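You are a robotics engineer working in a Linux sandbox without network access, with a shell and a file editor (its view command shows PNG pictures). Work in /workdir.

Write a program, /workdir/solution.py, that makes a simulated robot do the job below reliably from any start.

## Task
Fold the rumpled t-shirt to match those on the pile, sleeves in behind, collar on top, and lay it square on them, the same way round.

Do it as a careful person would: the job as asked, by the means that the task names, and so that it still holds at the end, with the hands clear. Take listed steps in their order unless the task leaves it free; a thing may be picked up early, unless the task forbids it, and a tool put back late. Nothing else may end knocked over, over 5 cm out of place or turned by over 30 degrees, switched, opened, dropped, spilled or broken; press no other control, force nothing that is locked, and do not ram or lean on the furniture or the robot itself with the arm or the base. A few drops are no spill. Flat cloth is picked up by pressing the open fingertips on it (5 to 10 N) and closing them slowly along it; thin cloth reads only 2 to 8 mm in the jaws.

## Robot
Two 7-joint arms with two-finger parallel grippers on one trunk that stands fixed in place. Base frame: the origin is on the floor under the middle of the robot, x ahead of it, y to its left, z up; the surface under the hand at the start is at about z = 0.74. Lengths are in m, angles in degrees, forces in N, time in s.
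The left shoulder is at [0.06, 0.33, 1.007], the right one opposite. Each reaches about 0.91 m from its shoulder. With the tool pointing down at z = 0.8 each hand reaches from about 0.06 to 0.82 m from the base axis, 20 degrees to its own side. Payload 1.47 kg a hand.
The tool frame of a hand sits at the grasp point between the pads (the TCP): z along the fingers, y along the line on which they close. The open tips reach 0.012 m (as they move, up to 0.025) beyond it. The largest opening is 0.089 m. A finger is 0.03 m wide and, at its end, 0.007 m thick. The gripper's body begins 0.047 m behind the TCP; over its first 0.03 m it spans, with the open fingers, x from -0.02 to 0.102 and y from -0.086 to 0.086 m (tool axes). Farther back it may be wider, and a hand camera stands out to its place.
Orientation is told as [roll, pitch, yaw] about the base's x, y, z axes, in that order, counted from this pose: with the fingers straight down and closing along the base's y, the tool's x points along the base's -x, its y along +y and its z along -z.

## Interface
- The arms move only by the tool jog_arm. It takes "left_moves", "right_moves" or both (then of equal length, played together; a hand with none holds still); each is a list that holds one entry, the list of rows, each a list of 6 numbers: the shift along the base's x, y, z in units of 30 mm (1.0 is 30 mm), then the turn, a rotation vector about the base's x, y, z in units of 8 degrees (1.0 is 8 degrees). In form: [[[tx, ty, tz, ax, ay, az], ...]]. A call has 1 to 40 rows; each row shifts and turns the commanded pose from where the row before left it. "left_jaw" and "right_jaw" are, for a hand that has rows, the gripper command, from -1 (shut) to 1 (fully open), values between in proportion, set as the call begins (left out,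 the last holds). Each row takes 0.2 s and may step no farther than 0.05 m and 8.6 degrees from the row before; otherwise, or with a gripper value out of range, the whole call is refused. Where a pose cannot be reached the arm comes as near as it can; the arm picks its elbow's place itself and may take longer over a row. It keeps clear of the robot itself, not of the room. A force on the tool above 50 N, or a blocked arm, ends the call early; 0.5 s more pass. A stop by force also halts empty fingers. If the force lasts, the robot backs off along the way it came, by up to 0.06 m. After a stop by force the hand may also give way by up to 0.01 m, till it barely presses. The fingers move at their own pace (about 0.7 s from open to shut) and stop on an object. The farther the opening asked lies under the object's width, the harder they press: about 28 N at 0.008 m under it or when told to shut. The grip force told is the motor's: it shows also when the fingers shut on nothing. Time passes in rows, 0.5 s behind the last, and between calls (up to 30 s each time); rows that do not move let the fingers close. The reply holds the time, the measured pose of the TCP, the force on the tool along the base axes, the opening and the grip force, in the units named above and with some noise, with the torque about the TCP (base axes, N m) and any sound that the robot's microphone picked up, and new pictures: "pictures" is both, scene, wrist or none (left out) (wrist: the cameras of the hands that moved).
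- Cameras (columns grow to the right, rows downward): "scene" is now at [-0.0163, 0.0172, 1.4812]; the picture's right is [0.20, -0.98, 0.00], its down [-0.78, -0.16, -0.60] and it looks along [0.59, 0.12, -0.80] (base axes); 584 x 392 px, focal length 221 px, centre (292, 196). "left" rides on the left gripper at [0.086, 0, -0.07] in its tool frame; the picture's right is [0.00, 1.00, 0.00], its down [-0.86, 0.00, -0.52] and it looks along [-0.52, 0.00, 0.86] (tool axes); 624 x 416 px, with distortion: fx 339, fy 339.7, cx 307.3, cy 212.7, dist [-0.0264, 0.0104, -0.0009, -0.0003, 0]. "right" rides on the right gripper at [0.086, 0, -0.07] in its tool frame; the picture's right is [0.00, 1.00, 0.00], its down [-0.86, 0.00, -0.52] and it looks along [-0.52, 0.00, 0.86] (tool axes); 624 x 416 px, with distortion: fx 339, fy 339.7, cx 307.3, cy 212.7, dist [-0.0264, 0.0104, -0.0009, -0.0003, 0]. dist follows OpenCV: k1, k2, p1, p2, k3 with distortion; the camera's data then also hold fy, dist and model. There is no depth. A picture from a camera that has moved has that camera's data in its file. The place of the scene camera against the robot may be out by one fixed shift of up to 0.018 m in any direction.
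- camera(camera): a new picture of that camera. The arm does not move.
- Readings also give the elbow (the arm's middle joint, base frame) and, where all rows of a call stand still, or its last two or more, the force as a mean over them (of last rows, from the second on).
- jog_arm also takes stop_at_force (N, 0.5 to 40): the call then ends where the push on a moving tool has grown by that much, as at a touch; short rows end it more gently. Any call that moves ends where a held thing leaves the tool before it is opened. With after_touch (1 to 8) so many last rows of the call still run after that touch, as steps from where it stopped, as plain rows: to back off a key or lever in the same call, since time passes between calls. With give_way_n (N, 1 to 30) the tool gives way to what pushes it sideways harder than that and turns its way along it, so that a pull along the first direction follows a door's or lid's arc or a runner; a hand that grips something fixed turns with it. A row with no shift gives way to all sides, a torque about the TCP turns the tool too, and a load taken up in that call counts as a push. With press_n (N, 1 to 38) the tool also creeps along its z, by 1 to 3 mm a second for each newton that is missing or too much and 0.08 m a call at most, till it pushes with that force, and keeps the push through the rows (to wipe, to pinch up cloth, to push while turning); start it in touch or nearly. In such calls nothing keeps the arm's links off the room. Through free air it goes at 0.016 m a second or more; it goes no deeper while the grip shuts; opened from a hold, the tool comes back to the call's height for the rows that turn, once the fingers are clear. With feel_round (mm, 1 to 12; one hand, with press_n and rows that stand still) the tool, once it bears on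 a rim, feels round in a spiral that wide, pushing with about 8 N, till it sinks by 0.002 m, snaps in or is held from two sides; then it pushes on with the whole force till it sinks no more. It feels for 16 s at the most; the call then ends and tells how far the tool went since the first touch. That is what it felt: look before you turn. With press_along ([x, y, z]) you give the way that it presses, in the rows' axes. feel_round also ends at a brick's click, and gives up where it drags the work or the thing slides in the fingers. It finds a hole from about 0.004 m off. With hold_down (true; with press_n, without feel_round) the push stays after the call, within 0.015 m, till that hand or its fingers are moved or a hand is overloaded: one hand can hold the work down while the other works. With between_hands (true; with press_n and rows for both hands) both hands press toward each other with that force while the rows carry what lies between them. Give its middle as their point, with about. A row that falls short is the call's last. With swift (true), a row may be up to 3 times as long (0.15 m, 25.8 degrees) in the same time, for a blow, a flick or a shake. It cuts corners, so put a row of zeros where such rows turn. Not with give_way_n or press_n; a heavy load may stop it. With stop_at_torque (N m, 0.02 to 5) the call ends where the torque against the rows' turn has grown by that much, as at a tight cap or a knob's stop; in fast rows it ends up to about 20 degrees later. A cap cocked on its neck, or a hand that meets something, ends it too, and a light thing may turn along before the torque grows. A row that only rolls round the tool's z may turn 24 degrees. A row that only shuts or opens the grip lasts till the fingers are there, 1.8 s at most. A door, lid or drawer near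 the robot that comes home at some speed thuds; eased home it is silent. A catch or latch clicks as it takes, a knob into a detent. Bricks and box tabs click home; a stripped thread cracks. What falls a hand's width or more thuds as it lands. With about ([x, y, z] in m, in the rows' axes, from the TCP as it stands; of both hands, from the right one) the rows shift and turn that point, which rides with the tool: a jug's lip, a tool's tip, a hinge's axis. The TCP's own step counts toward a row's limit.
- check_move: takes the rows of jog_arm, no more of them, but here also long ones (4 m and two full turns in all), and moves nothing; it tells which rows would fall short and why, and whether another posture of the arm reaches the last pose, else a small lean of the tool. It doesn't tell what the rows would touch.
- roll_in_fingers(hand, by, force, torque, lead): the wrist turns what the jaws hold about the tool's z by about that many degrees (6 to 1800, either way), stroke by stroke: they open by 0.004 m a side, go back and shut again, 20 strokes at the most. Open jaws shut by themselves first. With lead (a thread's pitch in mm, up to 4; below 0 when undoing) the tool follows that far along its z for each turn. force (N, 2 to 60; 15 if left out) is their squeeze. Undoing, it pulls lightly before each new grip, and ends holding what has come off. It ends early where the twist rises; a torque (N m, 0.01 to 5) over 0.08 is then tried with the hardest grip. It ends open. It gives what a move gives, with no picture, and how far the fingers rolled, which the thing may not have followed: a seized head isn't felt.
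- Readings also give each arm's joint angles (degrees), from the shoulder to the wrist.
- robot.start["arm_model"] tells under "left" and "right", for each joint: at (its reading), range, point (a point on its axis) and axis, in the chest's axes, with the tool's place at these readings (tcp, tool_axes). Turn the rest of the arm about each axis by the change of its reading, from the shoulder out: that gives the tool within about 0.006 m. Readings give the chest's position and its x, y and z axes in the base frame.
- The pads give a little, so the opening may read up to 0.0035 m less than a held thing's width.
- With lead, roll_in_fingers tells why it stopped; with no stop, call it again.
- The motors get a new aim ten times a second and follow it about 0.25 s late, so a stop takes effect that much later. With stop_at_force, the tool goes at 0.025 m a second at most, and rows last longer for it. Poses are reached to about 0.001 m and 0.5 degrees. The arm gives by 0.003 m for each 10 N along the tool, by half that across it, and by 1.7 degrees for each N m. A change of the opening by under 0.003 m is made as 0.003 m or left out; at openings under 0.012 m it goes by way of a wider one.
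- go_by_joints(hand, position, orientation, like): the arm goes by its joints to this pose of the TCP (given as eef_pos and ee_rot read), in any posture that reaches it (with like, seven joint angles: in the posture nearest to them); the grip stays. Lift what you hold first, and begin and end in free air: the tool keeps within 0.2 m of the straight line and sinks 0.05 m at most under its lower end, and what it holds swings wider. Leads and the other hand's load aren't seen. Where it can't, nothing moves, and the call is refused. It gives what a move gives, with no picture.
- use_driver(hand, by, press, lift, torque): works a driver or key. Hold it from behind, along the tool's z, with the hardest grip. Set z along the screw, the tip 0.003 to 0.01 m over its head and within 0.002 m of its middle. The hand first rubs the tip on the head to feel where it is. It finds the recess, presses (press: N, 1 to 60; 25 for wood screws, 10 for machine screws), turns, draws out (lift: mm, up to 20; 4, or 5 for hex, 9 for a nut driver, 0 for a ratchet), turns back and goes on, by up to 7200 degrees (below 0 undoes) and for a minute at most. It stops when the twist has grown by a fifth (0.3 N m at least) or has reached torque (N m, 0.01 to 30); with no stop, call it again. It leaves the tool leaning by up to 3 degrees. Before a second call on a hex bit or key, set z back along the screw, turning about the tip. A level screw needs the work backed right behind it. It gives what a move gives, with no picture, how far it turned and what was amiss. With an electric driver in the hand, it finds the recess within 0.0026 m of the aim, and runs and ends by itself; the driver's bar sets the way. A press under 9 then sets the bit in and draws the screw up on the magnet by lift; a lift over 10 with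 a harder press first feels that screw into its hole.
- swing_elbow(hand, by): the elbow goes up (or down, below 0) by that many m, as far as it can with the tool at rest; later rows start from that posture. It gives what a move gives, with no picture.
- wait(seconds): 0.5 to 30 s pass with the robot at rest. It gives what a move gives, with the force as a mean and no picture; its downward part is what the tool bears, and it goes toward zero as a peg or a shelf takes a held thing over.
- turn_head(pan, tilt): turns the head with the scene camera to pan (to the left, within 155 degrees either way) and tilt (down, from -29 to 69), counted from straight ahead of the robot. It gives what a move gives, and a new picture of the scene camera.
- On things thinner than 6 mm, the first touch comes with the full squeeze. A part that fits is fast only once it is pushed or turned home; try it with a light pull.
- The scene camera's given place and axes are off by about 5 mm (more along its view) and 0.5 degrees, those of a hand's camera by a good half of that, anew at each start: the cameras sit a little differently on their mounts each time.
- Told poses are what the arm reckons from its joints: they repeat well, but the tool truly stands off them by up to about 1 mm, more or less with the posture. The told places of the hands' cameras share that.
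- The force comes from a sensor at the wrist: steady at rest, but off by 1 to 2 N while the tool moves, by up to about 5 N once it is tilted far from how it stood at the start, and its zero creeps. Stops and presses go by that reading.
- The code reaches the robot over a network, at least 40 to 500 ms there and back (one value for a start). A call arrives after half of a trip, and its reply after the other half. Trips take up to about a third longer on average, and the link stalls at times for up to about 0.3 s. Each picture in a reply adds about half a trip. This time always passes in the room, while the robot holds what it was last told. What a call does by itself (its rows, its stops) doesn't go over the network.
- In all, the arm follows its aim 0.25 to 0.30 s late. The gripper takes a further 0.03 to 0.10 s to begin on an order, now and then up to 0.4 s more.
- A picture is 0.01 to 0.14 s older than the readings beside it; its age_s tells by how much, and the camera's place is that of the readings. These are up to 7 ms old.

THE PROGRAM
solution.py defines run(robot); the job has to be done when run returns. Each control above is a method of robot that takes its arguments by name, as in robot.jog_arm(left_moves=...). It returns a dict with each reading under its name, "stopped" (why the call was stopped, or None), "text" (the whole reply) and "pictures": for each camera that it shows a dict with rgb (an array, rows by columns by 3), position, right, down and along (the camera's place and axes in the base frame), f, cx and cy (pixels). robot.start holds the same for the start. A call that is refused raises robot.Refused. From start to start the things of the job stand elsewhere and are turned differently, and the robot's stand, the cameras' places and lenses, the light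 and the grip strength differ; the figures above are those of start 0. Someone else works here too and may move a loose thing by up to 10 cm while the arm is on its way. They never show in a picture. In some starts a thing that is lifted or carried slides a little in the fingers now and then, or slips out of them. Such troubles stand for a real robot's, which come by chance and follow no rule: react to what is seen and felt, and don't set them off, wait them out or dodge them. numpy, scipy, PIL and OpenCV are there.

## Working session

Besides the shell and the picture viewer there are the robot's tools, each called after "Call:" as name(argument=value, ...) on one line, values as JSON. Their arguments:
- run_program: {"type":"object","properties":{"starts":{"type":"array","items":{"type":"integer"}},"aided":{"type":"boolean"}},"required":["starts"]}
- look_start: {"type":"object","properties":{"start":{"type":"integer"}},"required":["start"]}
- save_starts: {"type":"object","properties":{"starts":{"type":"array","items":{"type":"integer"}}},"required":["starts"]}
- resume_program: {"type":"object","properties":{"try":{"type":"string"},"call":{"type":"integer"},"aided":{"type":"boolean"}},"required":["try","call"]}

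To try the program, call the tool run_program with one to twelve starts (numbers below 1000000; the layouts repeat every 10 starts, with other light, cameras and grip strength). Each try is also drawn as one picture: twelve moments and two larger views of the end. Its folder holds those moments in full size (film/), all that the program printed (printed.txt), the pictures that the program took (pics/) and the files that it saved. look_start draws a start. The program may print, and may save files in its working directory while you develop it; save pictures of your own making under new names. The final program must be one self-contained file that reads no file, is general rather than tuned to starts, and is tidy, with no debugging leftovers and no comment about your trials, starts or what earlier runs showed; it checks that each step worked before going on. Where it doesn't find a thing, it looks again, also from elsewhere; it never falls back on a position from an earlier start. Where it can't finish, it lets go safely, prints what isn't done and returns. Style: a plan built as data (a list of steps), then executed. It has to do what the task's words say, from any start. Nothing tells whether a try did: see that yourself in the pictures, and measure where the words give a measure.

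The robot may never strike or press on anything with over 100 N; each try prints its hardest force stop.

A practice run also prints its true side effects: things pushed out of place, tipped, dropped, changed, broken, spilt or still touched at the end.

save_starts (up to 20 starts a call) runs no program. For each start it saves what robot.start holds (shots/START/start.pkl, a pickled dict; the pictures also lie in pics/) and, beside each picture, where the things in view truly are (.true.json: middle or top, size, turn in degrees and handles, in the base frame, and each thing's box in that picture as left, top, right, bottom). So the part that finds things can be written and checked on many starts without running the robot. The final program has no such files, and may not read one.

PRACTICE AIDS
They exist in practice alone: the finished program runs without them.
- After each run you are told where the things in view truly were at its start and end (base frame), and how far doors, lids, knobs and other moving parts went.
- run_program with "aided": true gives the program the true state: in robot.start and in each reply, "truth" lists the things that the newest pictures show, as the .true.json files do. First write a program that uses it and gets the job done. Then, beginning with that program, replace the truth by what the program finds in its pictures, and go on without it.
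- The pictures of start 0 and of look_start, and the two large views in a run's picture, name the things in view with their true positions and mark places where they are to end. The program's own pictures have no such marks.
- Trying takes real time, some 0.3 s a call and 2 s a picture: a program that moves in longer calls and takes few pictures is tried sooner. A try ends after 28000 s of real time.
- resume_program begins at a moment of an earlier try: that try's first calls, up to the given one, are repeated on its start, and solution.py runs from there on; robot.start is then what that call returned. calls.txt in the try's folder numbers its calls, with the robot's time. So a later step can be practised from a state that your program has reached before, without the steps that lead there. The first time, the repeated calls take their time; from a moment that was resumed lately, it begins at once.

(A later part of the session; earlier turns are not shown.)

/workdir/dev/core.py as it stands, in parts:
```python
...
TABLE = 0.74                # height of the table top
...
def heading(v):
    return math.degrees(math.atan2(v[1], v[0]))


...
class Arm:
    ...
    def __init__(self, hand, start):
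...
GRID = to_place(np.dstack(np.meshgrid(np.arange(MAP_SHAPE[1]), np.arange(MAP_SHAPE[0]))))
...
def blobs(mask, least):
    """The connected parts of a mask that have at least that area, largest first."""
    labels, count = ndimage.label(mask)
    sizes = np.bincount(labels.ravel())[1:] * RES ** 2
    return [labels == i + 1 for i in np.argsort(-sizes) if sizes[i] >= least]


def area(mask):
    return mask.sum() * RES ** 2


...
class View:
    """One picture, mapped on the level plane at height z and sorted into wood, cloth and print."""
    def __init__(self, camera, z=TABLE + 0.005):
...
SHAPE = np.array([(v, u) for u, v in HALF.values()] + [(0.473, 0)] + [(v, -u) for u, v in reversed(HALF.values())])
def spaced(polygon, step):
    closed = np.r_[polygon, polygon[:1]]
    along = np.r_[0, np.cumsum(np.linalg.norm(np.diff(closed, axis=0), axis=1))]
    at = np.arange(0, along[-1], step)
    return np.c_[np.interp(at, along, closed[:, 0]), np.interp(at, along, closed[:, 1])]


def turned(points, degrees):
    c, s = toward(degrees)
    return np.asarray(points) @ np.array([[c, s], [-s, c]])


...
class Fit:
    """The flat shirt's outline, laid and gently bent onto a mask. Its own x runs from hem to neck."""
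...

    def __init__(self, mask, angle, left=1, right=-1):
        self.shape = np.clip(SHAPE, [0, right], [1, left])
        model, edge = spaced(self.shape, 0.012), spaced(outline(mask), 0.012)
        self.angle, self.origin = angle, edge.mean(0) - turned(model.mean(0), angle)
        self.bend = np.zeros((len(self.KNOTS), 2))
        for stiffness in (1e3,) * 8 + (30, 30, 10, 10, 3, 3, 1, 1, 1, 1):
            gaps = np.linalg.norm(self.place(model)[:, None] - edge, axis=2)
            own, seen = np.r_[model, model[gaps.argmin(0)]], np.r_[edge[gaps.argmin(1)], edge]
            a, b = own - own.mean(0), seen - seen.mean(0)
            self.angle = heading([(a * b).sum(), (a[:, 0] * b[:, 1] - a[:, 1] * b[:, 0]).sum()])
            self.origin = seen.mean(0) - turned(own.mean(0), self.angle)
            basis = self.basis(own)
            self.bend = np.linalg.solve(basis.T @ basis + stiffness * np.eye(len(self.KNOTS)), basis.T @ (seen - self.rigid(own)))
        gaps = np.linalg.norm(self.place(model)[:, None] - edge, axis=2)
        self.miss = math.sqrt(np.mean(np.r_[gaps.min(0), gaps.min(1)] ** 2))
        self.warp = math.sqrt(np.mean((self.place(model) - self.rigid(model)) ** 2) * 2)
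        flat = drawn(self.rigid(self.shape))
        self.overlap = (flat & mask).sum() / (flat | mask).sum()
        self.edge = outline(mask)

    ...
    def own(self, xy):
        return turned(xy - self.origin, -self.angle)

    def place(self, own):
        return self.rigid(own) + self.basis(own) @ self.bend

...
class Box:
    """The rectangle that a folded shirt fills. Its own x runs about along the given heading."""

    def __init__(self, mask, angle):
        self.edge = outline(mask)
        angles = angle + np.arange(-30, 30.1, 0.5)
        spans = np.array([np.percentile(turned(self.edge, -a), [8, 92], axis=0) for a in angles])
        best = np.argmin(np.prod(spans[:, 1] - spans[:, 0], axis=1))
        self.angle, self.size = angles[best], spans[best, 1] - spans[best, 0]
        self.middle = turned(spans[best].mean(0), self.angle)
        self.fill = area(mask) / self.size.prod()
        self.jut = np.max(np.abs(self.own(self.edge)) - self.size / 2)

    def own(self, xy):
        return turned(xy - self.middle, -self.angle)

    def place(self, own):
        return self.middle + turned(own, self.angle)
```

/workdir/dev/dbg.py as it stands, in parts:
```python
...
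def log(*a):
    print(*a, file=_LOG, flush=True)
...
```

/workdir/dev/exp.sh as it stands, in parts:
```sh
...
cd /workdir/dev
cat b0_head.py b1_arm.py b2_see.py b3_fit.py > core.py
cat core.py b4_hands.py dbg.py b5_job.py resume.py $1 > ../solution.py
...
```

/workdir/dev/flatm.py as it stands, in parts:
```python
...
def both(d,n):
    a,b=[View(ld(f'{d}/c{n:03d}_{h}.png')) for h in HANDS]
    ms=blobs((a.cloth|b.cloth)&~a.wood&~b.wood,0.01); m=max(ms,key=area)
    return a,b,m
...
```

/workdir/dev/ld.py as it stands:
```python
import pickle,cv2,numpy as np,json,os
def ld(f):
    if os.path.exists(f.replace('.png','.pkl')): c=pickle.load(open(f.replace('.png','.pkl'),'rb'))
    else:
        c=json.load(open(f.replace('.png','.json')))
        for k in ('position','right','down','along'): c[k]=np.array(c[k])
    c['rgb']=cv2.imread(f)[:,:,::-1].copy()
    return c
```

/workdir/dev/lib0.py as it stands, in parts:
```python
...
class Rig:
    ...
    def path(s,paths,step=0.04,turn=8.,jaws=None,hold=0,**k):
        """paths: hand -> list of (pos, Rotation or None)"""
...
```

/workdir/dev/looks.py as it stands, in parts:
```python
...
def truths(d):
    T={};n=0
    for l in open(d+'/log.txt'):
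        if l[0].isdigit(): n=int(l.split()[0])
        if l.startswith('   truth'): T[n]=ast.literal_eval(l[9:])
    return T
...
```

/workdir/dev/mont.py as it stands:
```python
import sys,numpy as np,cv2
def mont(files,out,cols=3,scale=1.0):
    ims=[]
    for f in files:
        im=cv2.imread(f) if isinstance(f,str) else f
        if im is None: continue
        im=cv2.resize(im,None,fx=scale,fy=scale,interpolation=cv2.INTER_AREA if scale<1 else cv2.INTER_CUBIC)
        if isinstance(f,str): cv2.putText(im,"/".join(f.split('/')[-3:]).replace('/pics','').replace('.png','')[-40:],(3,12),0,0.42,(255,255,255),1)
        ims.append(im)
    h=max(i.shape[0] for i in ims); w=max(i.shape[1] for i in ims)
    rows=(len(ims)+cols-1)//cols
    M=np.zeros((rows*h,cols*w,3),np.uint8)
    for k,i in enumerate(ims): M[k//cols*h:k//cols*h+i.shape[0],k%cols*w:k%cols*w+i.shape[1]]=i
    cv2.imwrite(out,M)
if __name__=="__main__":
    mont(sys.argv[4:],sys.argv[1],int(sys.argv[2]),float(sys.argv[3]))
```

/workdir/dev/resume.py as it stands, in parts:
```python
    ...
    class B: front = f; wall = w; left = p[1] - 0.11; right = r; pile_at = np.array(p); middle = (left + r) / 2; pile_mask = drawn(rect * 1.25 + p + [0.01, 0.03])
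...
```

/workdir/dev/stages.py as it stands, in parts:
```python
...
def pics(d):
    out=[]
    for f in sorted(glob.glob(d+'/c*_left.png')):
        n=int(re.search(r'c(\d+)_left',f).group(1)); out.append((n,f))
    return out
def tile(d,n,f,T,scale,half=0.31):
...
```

View /tmp/m.png

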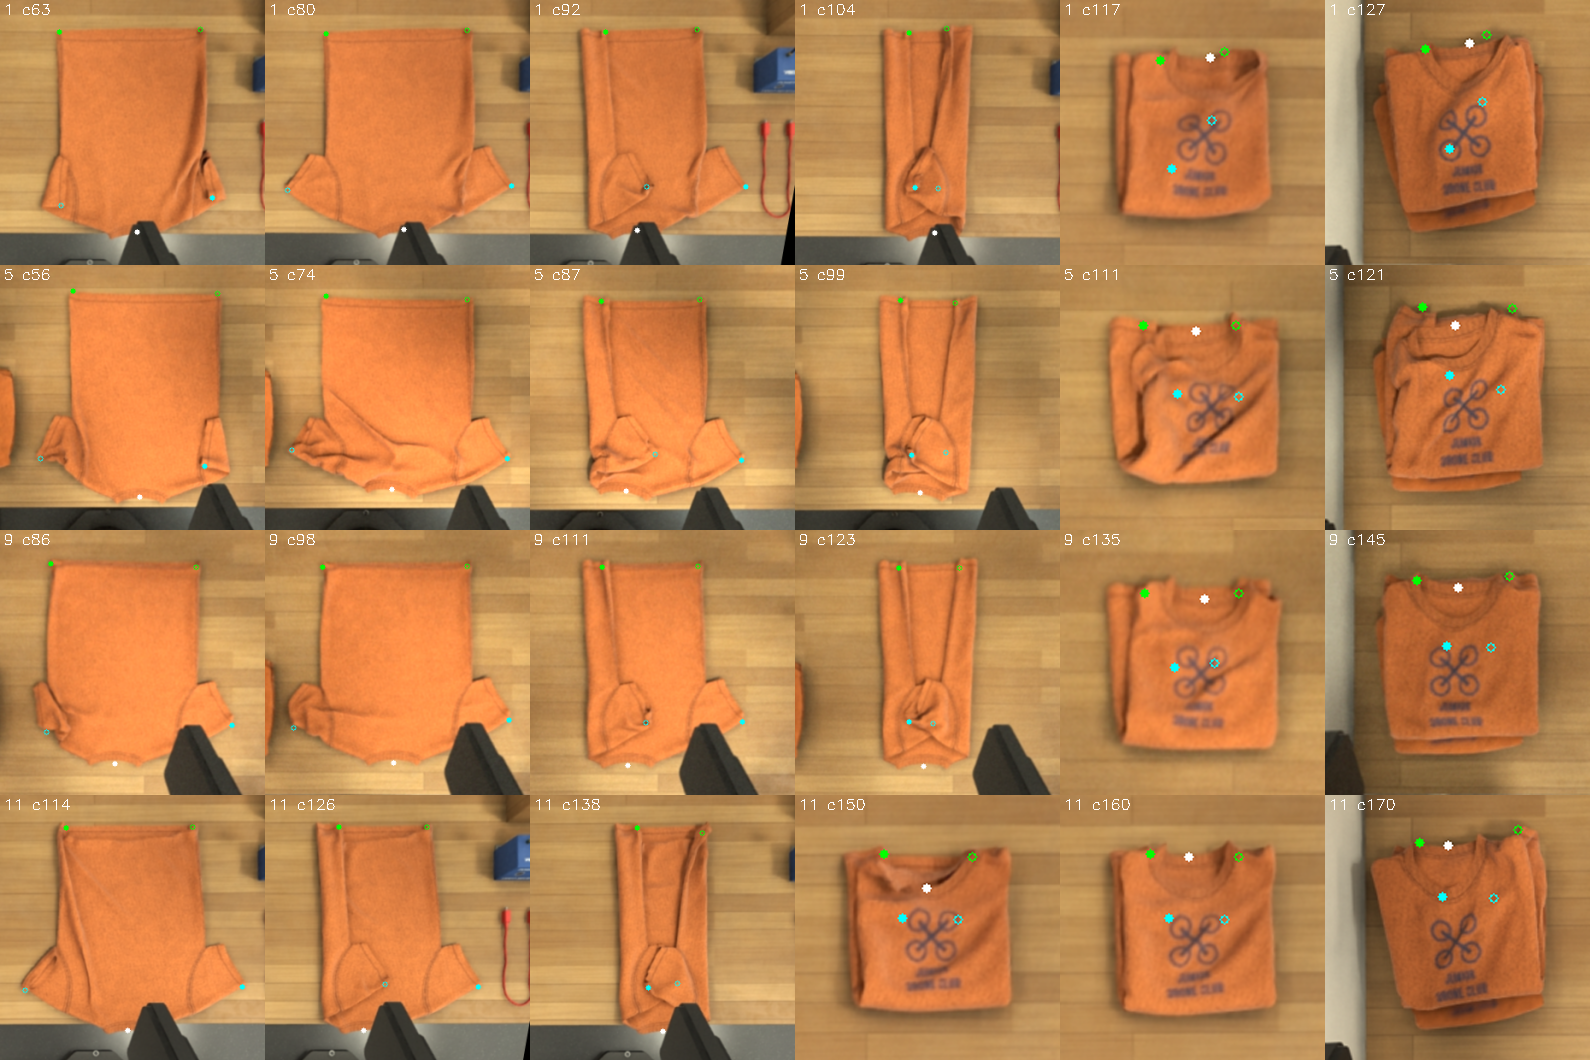

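```bash
cd /workdir/dev; cat > t1.py <<'EOF'
from flatm import *
import ast
for k in range(0,12,2):
    d='../runs/024_start%d'%k
    for n,f in pics(d)[:3]:
        c=ld(f)
        if c['position'][2]<1.28:
            v=View(c,TABLE+0.03); m=max(blobs(v.cloth,0.02),key=lambda m:GRID[m][:,1].mean()); b=Box(m,0); o=b.edge-b.middle
            s=''
            for side in (1,-1):
                e=o[(side*o[:,1]>0.08)&(abs(o[:,0])<0.07)]; s+=' side%+d slope %.1f at %.3f'%(side,np.degrees(np.polyfit(e[:,0],e[:,1],1)[0]),e[:,1].mean())
            P=[ast.literal_eval(l[13:]) for l in open(d+'/log.txt') if l.startswith('   piletruth')][:2]
            print(k,b.angle,b.middle.round(3),s,[(p['centre'][:2],p['yaw']) for p in P])
EOF
python3 t1.py
cat > t2.py <<'EOF'
from flatm import *
def bodyfit(f):
    """rigid refit on body and shoulders only"""
    model=spaced(SHAPE,0.004); model=model[(model[:,0]<0.255)|(np.abs(model[:,1])<0.135)]
    edge=spaced(f.edge,0.004); o,a=f.origin.copy(),f.angle
    for _ in range(25):
        pl=o+turned(model,a); g=np.linalg.norm(pl[:,None]-edge,axis=2); seen=edge[g.argmin(1)]; w=1/(1+(g.min(1)/0.006)**2)[:,None]
        mo,se=(model*w).sum(0)/w.sum(),(seen*w).sum(0)/w.sum(); A,B=(model-mo)*w,seen-se
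        a=heading([(A*B).sum(),(A[:,0]*B[:,1]-A[:,1]*B[:,0]).sum()]); o=se-turned(mo,a)
    return o,a
E=[]
for d in sorted(glob.glob('../runs/024_start*')):
    T=truths(d); n=0; tag=''
    for l in open(d+'/log.txt',errors='replace'):
        if l[:1].isdigit(): n=int(l.split()[0])
        elif l.startswith('STEP'): tag=l[5:8]
        elif l.startswith('area') and tag=='lay' and os.path.exists(f'{d}/c{n:03d}_right.png') and n in T:
            a,b,m=both(d,n); f=Fit(m,180)
            if f.overlap<0.8: continue
            t=T[n]; neck=np.array(t['neck'][:2]); hm=np.mean(t['own_corners'][:2],0)[:2]; o,an=bodyfit(f)
            e=[f.own(neck)[1],f.own(hm)[1],turned(neck-o,-an)[1],turned(hm-o,-an)[1],turned(neck-f.place([0.473,0]),-f.angle)[1]]; E.append(e)
            print(d[8:],n,(np.array(e)*1000).round())
E=np.array(E)*1000; print(E.mean(0).round(1),E.std(0).round(1))
EOF
python3 t2.py
```

```text
0 0.0 [0.554 0.512]  side+1 slope 4.3 at 0.102 side-1 slope -1.3 at -0.103 [([0.555, 0.507], -89.0), ([0.563, 0.512], -91.0)]
2 -1.5 [0.454 0.509]  side+1 slope 4.2 at 0.102 side-1 slope -1.5 at -0.104 [([0.454, 0.507], -89.0), ([0.463, 0.512], -91.0)]
4 -1.5 [0.551 0.511]  side+1 slope 3.8 at 0.101 side-1 slope -1.8 at -0.103 [([0.554, 0.507], -89.0), ([0.563, 0.512], -91.0)]
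6 -1.5 [0.554 0.61 ]  side+1 slope 4.2 at 0.103 side-1 slope -1.6 at -0.104 [([0.555, 0.607], -89.0), ([0.563, 0.612], -91.0)]
8 -1.5 [0.504 0.609]  side+1 slope 4.1 at 0.102 side-1 slope -1.7 at -0.103 [([0.505, 0.607], -89.0), ([0.513, 0.612], -91.0)]
10 -1.5 [0.552 0.506]  side+1 slope 4.1 at 0.102 side-1 slope -1.5 at -0.104 [([0.555, 0.507], -89.0), ([0.563, 0.512], -91.0)]
024_start0 53 [10.  3.  5. -0.  9.]
024_start0 70 [3. 8. 1. 7. 4.]
024_start0 87 [ 1.  6.  2.  5. -2.]
024_start0 132 [-10.   4.  -9.   3.  -9.]
024_start1 63 [11.  0.  9. -1. 17.]
024_start10 63 [ 9. -3. -7. -5.  4.]
024_start10 147 [10. -9.  4. -6.  9.]
024_start10 148 [ 8. -6. -1. -4.  7.]
024_start10 149 [ 8. -9.  3. -5.  4.]
024_start10 204 [-27.  21.   1.  19. -28.]
024_start10 238 [ 6. 19. 11. 17.  1.]
024_start11 63 [-1.  5. -1.  6.  2.]
024_start11 80 [-8.  3. -7.  2. -1.]
024_start11 97 [-11.  -3.  -6.  -2.  -8.]
024_start2 64 [-23.   1. -19.   3. -14.]
024_start2 117 [-7.  4. -9.  1. -6.]
024_start2 152 [-1. -3. -2. -4. -1.]
024_start3 56 [-14.  -3.  -9.  -5.  -7.]
024_start3 91 [  0. -17.  -4. -15.   4.]
024_start3 126 [  1.  -8.   1. -10.   1.]
024_start4 64 [ -2.   0. -13.   4.  -6.]
024_start4 81 [ 0.  2. -4.  3. -1.]
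024_start4 98 [ 2. -2. -7.  3. -2.]
024_start5 56 [ 9. -4. -1. -0.  8.]
024_start6 56 [-5.  5. -4.  5. -5.]
024_start6 113 [ 2.  7. -2.  7.  6.]
024_start6 170 [-2. -0.  0.  3.  2.]
024_start7 66 [ 8. -5. -4. -4.  3.]
024_start7 101 [ 8. -1.  6.  0.  3.]
024_start7 136 [ 5. -3.  2. -1.  3.]
024_start8 56 [-4.  7. -2.  6. -1.]
024_start8 73 [-1.  5.  3.  7. -0.]
024_start8 90 [-5.  5. -4.  4. -3.]
024_start9 56 [ -7.  -3.  -8.  -3. -12.]
[-0.8  0.8 -2.2  1.1 -0.6] [9.  7.3 6.  6.5 7.8]
```

```bash
cd /workdir/dev; python3 - <<'EOF'
from stages import *
ims=[]
for k,sl in ((4,slice(2,4)),(4,slice(7,19)),(8,slice(6,22)),(10,slice(8,18))):
    d='../runs/024_start%d'%k; T=truths(d); P=pics(d)[sl]
    ims+=[tile(d,n,f,T,200,0.34) for n,f in P]
mont(ims,'/tmp/m.png',8)
EOF
```

```text
(no output)
```

View /tmp/m.png

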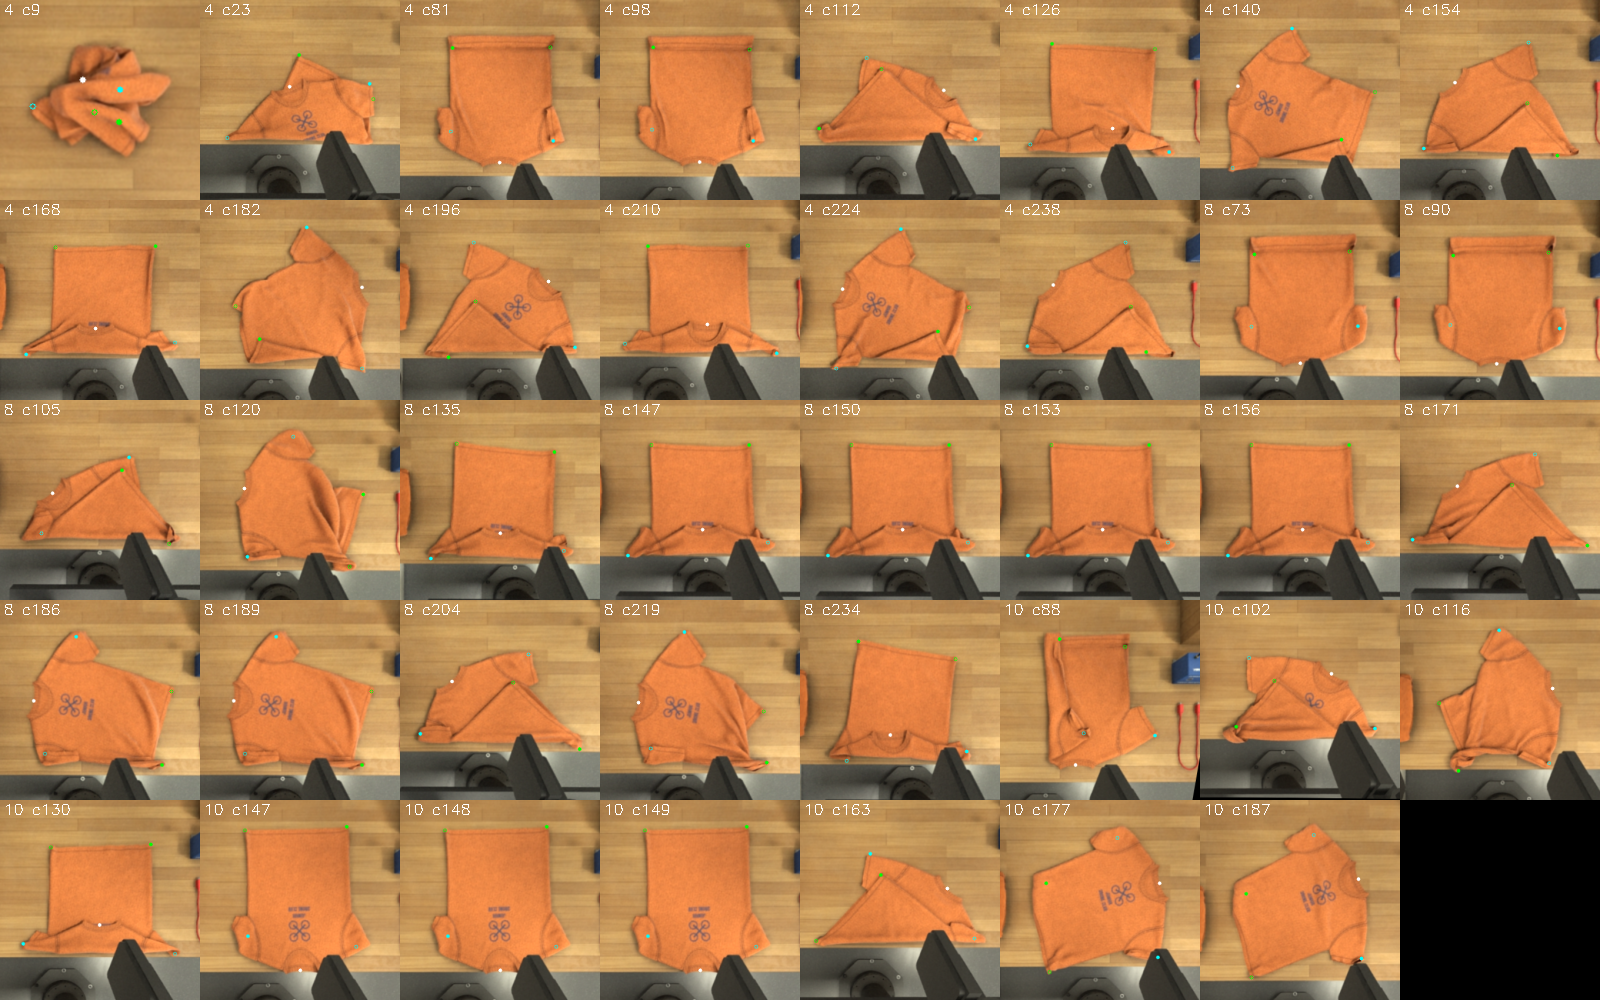

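```bash
cd /workdir/dev; cp b5_job.py old_b5_024.py; grep -h "^area" ../runs/024_start*/log.txt | awk '{print $4}' | sort -n | uniq -c | tr '\n' ';' | tr -s ' '; echo
python3 - <<'EOF'
s=open('b3_fit.py').read()
s=s.replace('''    def __init__(self, mask, angle, left=1, right=-1):''','''    def __init__(self, mask, angle, left=1, right=-1, sleeves=1.0):''')
s=s.replace('''            a, b = own - own.mean(0), seen - seen.mean(0)
            self.angle = heading([(a * b).sum(), (a[:, 0] * b[:, 1] - a[:, 1] * b[:, 0]).sum()])
            self.origin = seen.mean(0) - turned(own.mean(0), self.angle)
''','''            weights = np.where((own[:, 0] > 0.255) & (np.abs(own[:, 1]) > 0.135), sleeves, 1)
            here, there = (np.average(points, 0, weights) for points in (own, seen))
            a, b = (own - here) * weights[:, None], seen - there
            self.angle = heading([(a * b).sum(), (a[:, 0] * b[:, 1] - a[:, 1] * b[:, 0]).sum()])
            self.origin = there - turned(here, self.angle)
''')
s=s.replace('''        spans = np.array([np.percentile(turned(self.edge, -a), [8, 92], axis=0) for a in angles])
        best = np.argmin(np.prod(spans[:, 1] - spans[:, 0], axis=1))
        self.angle, self.size = angles[best], spans[best, 1] - spans[best, 0]
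        self.middle = turned(spans[best].mean(0), self.angle)
        self.fill = area(mask) / self.size.prod()
        self.jut''','''        span = lambda a: np.percentile(turned(self.edge, -a), [8, 92], axis=0)
        angle = min(angles, key=lambda a: np.ptp(span(a), axis=0).prod())
        x, y = (turned(self.edge, -angle) - span(angle).mean(0)).T
        sides = [(np.abs(x) <= 0.3 * np.ptp(x)) & (side * y >= 0) for side in (1, -1)]
        left, right = (heading([1, np.polyfit(x[side], y[side], 1)[0]]) for side in sides)
        self.angle, self.flare = angle + (left + right) / 2, (left - right) / 2
        self.size, self.middle = np.ptp(span(self.angle), axis=0), turned(span(self.angle).mean(0), self.angle)
        self.jut''')
s=s.replace('''Its own x runs about along the given heading."""''','''Its own x runs between its sides, about along the given heading."""''')
open('b3_fit.py','w').write(s)
EOF
cat b0_head.py b1_arm.py b2_see.py b3_fit.py > core.py
cat > t2.py <<'EOF'
from flatm import *
E=[]
for d in sorted(glob.glob('../runs/024_start*')):
    T=truths(d); n=0; tag=''
    for l in open(d+'/log.txt',errors='replace'):
        if l[:1].isdigit(): n=int(l.split()[0])
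        elif l.startswith('STEP'): tag=l[5:8]
        elif l.startswith('area') and tag=='lay' and os.path.exists(f'{d}/c{n:03d}_right.png') and n in T:
            a,b,m=both(d,n); f=Fit(m,180)
            if f.overlap<0.8: continue
            t=T[n]; neck=np.array(t['neck'][:2]); hm=np.mean(t['own_corners'][:2],0)[:2]; e=[]
            for w in (1,0.3,0.1,0.02):
                g=Fit(m,180,sleeves=w); e+=[g.own(neck)[1],g.own(hm)[1],g.own(hm)[0],g.overlap/10]
            E.append(e)
E=np.array(E)*1000; print(E.mean(0).round(1),E.std(0).round(1))
EOF
python3 t2.py; python3 t1.py | cut -c1-40
```

```text
 106 0.0; 1 0.0002; 1 0.0008; 4 0.001; 1 0.0011; 1 0.0015; 1 0.002; 1 0.0022; 1 0.0028; 3 0.003; 1 0.0031; 1 0.0032; 3 0.0033; 2 0.0035; 2 0.0037; 1 0.0038; 4 0.0039; 2 0.004; 3 0.0041; 2 0.0042; 5 0.0043; 5 0.0044; 2 0.0045; 3 0.0046; 6 0.0047;
[-0.8  0.8 35.7 88.3 -1.9  1.3 35.  88.4 -1.9  1.8 34.7 88.4 -2.4  1.8
 34.5 88.4] [ 9.   7.3 37.9  3.6  8.1  6.9 34.8  4.   7.8  7.1 33.7  4.1  7.7  7.
 33.2  4.1]
0 1.5035634872947943 [0.554 0.511]  side
2 1.1704606720789128 [0.454 0.508]  side
4 0.7617704633056888 [0.551 0.51 ]  side
6 1.1423403456165677 [0.554 0.609]  side
8 0.939511921841734 [0.505 0.608]  side+
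10 1.0352835891422187 [0.552 0.506]  sid
```

```bash
cd /workdir/dev && ls -la && wc -l b*.py dbg.py x_stack.py resume.py && cat build.sh exp.sh && cat b0_head.py b1_arm.py
```

```text
total 360
drwxr-xr-x 2 agent agent  4096 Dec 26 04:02 .
drwxr-xr-x 8 agent agent  4096 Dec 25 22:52 ..
-rw-r--r-- 1 agent agent 13893 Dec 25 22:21 a_core.py
-rw-r--r-- 1 agent agent  1763 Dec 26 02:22 b0_head.py
-rw-r--r-- 1 agent agent  8012 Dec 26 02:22 b1_arm.py
-rw-r--r-- 1 agent agent  5189 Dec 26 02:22 b2_see.py
-rw-r--r-- 1 agent agent  4917 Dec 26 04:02 b3_fit.py
-rw-r--r-- 1 agent agent  5344 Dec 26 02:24 b4_hands.py
-rw-r--r-- 1 agent agent 22812 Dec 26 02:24 b5_job.py
-rwxr-xr-x 1 agent agent   184 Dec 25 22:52 build.sh
-rw-r--r-- 1 agent agent   576 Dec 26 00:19 calls.py
-rw-r--r-- 1 agent agent 19881 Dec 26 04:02 core.py
-rw-r--r-- 1 agent agent  1776 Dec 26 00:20 dbg.py
-rwxr-xr-x 1 agent agent   255 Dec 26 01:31 exp.sh
-rw-r--r-- 1 agent agent  2697 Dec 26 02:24 fake.py
-rw-r--r-- 1 agent agent  1150 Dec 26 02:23 fk2.py
-rw-r--r-- 1 agent agent  1407 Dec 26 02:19 flatm.py
-rw-r--r-- 1 agent agent   612 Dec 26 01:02 grips.py
-rw-r--r-- 1 agent agent  1484 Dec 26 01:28 hooks.py
-rw-r--r-- 1 agent agent  2243 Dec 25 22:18 kin.py
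-rw-r--r-- 1 agent agent   273 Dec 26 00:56 last.py
-rw-r--r-- 1 agent agent   343 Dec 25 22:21 ld.py
-rw-r--r-- 1 agent agent  3601 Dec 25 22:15 lib0.py
-rw-r--r-- 1 agent agent  1765 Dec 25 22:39 looks.py
-rw-r--r-- 1 agent agent  1311 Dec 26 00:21 metrics.py
-rw-r--r-- 1 agent agent   821 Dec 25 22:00 mont.py
-rw-r--r-- 1 agent agent  5072 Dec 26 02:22 old_b4_011.py
-rw-r--r-- 1 agent agent 18559 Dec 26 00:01 old_b5_008.py
-rw-r--r-- 1 agent agent 15375 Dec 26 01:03 old_b5_010.py
-rw-r--r-- 1 agent agent 16962 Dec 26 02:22 old_b5_011.py
-rw-r--r-- 1 agent agent 22812 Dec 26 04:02 old_b5_024.py
-rw-r--r-- 1 agent agent   596 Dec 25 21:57 p1.py
-rw-r--r-- 1 agent agent  1848 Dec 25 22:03 p2.py
-rw-r--r-- 1 agent agent  1453 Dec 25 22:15 p3.py
-rw-r--r-- 1 agent agent  4166 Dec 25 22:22 p4.py
-rw-r--r-- 1 agent agent  1140 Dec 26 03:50 plog.py
-rwxr-xr-x 1 agent agent   212 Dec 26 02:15 rep.sh
-rw-r--r-- 1 agent agent  2743 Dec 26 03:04 resume.py
-rw-r--r-- 1 agent agent   954 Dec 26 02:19 ridge.py
-rw-r--r-- 1 agent agent   863 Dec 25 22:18 segtest.py
-rw-r--r-- 1 agent agent   477 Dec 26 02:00 shear.py
-rw-r--r-- 1 agent agent  1668 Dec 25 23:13 stages.py
-rw-r--r-- 1 agent agent  1757 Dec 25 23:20 stereo.py
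-rw-r--r-- 1 agent agent  1477 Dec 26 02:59 story.py
-rw-r--r-- 1 agent agent   688 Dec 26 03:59 t1.py
-rw-r--r-- 1 agent agent   757 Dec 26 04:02 t2.py
-rw-r--r-- 1 agent agent  1116 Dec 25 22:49 tfit.py
-rw-r--r-- 1 agent agent  1393 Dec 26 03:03 towall.py
-rw-r--r-- 1 agent agent   754 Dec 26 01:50 towm.py
-rw-r--r-- 1 agent agent   710 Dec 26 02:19 tpl.py
-rw-r--r-- 1 agent agent  1259 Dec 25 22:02 vis0.py
-rw-r--r-- 1 agent agent   630 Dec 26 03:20 watch.py
-rw-r--r-- 1 agent agent   973 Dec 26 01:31 x_collar.py
-rw-r--r-- 1 agent agent  2870 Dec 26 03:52 x_stack.py
-rw-r--r-- 1 agent agent  2712 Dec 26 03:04 x_tow.py
-rw-r--r-- 1 agent agent  1221 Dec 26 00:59 zoom.py
   62 b0_head.py
  138 b1_arm.py
  108 b2_see.py
  100 b3_fit.py
  107 b4_hands.py
  420 b5_job.py
   28 dbg.py
   57 x_stack.py
   23 resume.py
 1043 total
#!/bin/bash
cd /workdir/dev
cat b0_head.py b1_arm.py b2_see.py b3_fit.py > core.py
cat core.py b4_hands.py dbg.py ${1:-b5_job.py} > ../solution.py
python3 -m py_compile ../solution.py
#!/bin/bash
# exp.sh FILE "dict(...)"
cd /workdir/dev
cat b0_head.py b1_arm.py b2_see.py b3_fit.py > core.py
cat core.py b4_hands.py dbg.py b5_job.py resume.py $1 > ../solution.py
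echo "V.update($2)" >> ../solution.py
python3 -m py_compile ../solution.py
import math
from collections import namedtuple
from functools import partial

import cv2
import numpy as np
from scipy import ndimage
from scipy.interpolate import CubicHermiteSpline
from scipy.spatial.transform import Rotation

HANDS = ("left", "right")
SIDE = {"left": 1, "right": -1}
TABLE = 0.74                # height of the table top
JAW_SPAN = 0.089
UP = np.array([0, 0, 1.0, 0, 0, 0])
DOWNWARD = [0, 0, -1]
TURN = np.array([0, 0, 0, 1.0, 0, 0])
TOOL_DOWN = np.diag([-1.0, 1.0, -1.0])
WRIST_BACK, WRIST_ASIDE = 0.247, 0.076   # where the wrist's middle lies from the TCP
ARM_SPAN = 0.626            # shoulder to wrist, a little short of a straight arm
RES = 0.002                 # cell of the table map
MAP_X, MAP_Y = 1.1, 0.9     # its far left corner
MAP_SHAPE = (500, 750)


class Trouble(Exception):
    """A step did not work out."""


# ---------------------------------------------------------------- geometry

def unit(v):
    return np.asarray(v, float) / max(np.linalg.norm(v), 1e-9)


def heading(v):
    return math.degrees(math.atan2(v[1], v[0]))


def wrapped(degrees):
    return (degrees + 180) % 360 - 180


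def toward(degrees):
    return np.array([math.cos(math.radians(degrees)), math.sin(math.radians(degrees))])


def pose(xy, z, yaw, lean=(0, 0)):
    """A hand's pose: place, turn about the fingers, and the way and angle by which they lean."""
    return np.array([xy[0], xy[1], z, yaw, lean[0], lean[1]], float)


def rotation(p):
    zero = np.zeros_like(p[..., 3])
    return (Rotation.from_rotvec(np.stack([p[..., 5], -p[..., 4], zero], -1), degrees=True)
            * Rotation.from_rotvec(np.stack([zero, zero, p[..., 3]], -1), degrees=True))


def jaw(width):
    return float(np.clip(2 * width / JAW_SPAN - 1, -1, 1))


def subdivide(routes, stride, twist):
    """Cuts the hands' lists of poses into equally many steps no longer than stride and twist."""
    steps = {h: [r[0]] for h, r in routes.items()}
    for goals in list(zip(*routes.values()))[1:]:
        legs = {h: goal - steps[h][-1] for h, goal in zip(routes, goals)}
        longest = max(max(np.linalg.norm(d[:3]) / stride, (abs(d[3]) * 1.05 + np.linalg.norm(d[4:])) / twist) for d in legs.values())
        count = max(1, math.ceil(longest - 0.01))
        for h, d in legs.items():
            steps[h] += [steps[h][-1] + d * (i + 1) / count for i in range(count)]
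    return {h: np.array(s) for h, s in steps.items()}


class Arm:
    """Kinematics of one arm, to tell what it reaches and where its links will go. Joints come in batches."""

    GIRTH = np.array([0.06, 0.065, 0.055, 0.05, 0.05, 0.06, 0.055, 0.05, 0.05, 0.025, 0.03, 0.03])
    HAND = np.array([[0, 0, -0.09], [0.08, 0, -0.07], [0, 0.045, -0.07], [0, -0.045, -0.07]])

    def __init__(self, hand, start):
        model, chest = start["arm_model"][hand], np.array(start["chest position"])
        self.hand = hand
        self.at = np.radians(model["at"])
        self.points = np.array(model["point"]) + chest
        self.axes = np.array([unit(a) for a in model["axis"]])
        self.tcp = np.array(model["tcp"]) + chest
        self.tool = np.array(model["tool_axes"]).T
        self.range = np.radians(model["range"])
        self.shoulder = self.points[0]

    def forward(self, q):
        turn, shift, points, axes = np.tile(np.eye(3), (len(q), 1, 1)), np.zeros((len(q), 3)), [], []
        for point, axis, angle in zip(self.points, self.axes, (q - self.at).T):
            points.append(turn @ point + shift)
            axes.append(turn @ axis)
            turn = turn @ Rotation.from_rotvec(np.outer(angle, axis)).as_matrix()
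            shift = points[-1] - turn @ point
        return turn @ self.tcp + shift, turn @ self.tool, np.stack(points, 1), np.stack(axes, 1)

    def follow(self, q, poses, swing=None, rounds=2):
        """The joints that reach the poses from q by the least change, or with the elbow swung that far to the left."""
        want = rotation(poses).as_matrix() @ TOOL_DOWN
        for _ in range(rounds):
            tcp, tool, points, axes = self.forward(q)
            error = np.c_[poses[:, :3] - tcp, Rotation.from_matrix(want @ tool.swapaxes(1, 2)).as_rotvec()]
            columns = np.dstack([np.cross(axes, tcp[:, None] - points), axes])
            inverse = columns @ np.linalg.inv(columns.swapaxes(1, 2) @ columns + 1e-4 * np.eye(6))
            step = (inverse @ error[..., None])[..., 0]
            if swing is not None:
                left = np.cross([0, 0, 1.0], unit(poses[0, :3] - self.shoulder))
                pull = np.cross(axes, points[:, 3:4] - points) @ left * (np.arange(7) < 3)
                pull = pull - (inverse @ columns.swapaxes(1, 2) @ pull[..., None])[..., 0]
                step += pull * 25 * (swing - (points[:, 3] - self.shoulder) @ left)[:, None]
            q = q + step * np.minimum(1, 0.3 / (np.abs(step).max(1, keepdims=True) + 1e-9))
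        return q

    def postures(self, poses, swing):
        bearing, side = math.radians(heading(poses[0, :2] - self.shoulder[:2])), SIDE[self.hand]
        q = np.array([[-side * bearing, -0.4, 0, 1.9, 0, 1.3, side * (math.radians(p[3] - 180) - bearing)] for p in poses])
        return self.follow(self.follow(q, poses, rounds=10), poses, swing, rounds=30)

    def body(self, q):
        """Middles of the balls (radii: GIRTH) that stand for the arm, and the TCP."""
        tcp, tool, points, _ = self.forward(q)
        elbow, wrist, flange = points[:, 3], points[:, 5], points[:, 6]
        links = [(elbow + self.shoulder) / 2, *(elbow + (wrist - elbow) * f for f in (0, 0.25, 0.5, 0.75, 1)), (wrist + flange) / 2, flange]
        return np.concatenate([np.stack(links, 1), tcp[:, None] + self.HAND @ tool.swapaxes(1, 2)], 1), tcp

    def risk(self, q, wall):
        """How far each posture comes into the margins of wall, table, head and joint limits, in cm or the like."""
        balls = self.body(q)[0]
        mast = np.linalg.norm(balls[..., :2] - [-0.03, 0], axis=2) - self.GIRTH - 0.1
        room = np.minimum.reduce([wall - 0.055 - balls[..., 1] - self.GIRTH, balls[..., 2] - self.GIRTH - TABLE - 0.005, mast])
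        play = np.minimum(q - self.range[:, 0], self.range[:, 1] - q).min(1)
        return 100 * np.maximum(-room.min(1), 0) + 20 * np.maximum(0.2 - play, 0)

    def reaches(self, p):
        fingers = rotation(p).apply([0, 0, -1.0])
        wrist = p[:3] - WRIST_BACK * fingers - self.shoulder
        along = wrist @ fingers
        return math.hypot(along, np.linalg.norm(wrist - along * fingers) - WRIST_ASIDE) < ARM_SPAN

    def leaning(self, xy, z, yaw, least=0):
        """The pose at that place, leaning outward no more than the reach demands."""
        out = unit(np.asarray(xy) - self.shoulder[:2])
        for angle in range(least, 76, 3):
            p = pose(xy, z, yaw, out * angle)
            if self.reaches(p):
                break
        return p

    def pinch_pose(self, xy, closing, width, least=0, z=TABLE):
        """Pose with both fingertips level on the surface at xy, closing about along that heading."""
        out = np.asarray(xy) - self.shoulder[:2]
        options = [(abs(off) + angle * 0.7, off, angle) for off in range(-80, 81, 10) for angle in range(least, 46, 5)]
        for _, off, angle in sorted(options):
            yaw = closing + off - 90
            way = toward(yaw) * np.sign(toward(yaw) @ out)
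            sin, cos = math.sin(math.radians(angle)), math.cos(math.radians(angle))
            tip = 0.025 - 0.013 * (width / JAW_SPAN) ** 3
            p = pose(xy - way * (0.02 * sin - 0.008 * (angle > 0) * cos), z + tip * cos + 0.009 * sin, yaw, way * angle)
            if self.reaches(p) and self.reaches(p + UP * 0.06):
                break
        return p


def plan(arms, routes, wall, joints):
    """Picks for each hand the way round of the tool and the first posture that keep its route clearest.

    Returns the risk that remains, and for each hand the turn to add to its route and the joints to start from.
    """
    steps, options = subdivide(routes, 0.06, 12), {}
    for h, route in steps.items():
        arm = arms[h]
        neutral = 180 + heading(route[:, :2].mean(0) - arm.shoulder[:2])
        first = 180 * math.floor((neutral - (route[:, 3].min() + route[:, 3].max()) / 2) / 180)
        turns, swings = (g.ravel() for g in np.meshgrid([first, first + 180], [0, -0.05, 0.05, -0.1, 0.1, -0.16, 0.16]))
        q = begin = arm.postures(route[0] + np.outer(turns, TURN), swings)
        risk = np.max([arm.risk(joints[h] + (q - joints[h]) * f, wall) for f in (0.35, 0.7)], 0)
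        awkward, balls = np.zeros(len(q)), []
        for p in route:
            q = arm.follow(q, p + np.outer(turns, TURN))
            body, tcp = arm.body(q)
            risk = np.maximum(risk, arm.risk(q, wall) + 1000 * np.maximum(np.linalg.norm(tcp - p[:3], axis=1) - 0.004, 0))
            awkward = np.maximum(awkward, 0.1 * (q[:, 2] ** 2 + q[:, 4] ** 2) + 0.05 * q[:, 6] ** 2)
            balls.append(body)
        options[h] = turns, begin, risk, awkward, np.stack(balls, 1)
    if len(options) == 1:
        (h, (turns, begin, risk, awkward, _)), = options.items()
        i = np.argmin(risk + awkward)
        return risk[i], {h: (turns[i], begin[i])}
    left, right = options["left"], options["right"]
    gap = np.array([(np.linalg.norm(balls[None, :, :, None] - right[4][:, :, None], axis=4) - Arm.GIRTH[:, None] - Arm.GIRTH).min((1, 2, 3))
                    for balls in left[4]])
    risk = left[2][:, None] + right[2] + 100 * np.maximum(0.04 - gap, 0)
    i, j = np.unravel_index(np.argmin(risk + left[3][:, None] + right[3] - 2 * np.minimum(gap, 0.15)), risk.shape)
    return risk[i, j], {"left": (left[0][i], left[1][i]), "right": (right[0][j], right[1][j])}
```

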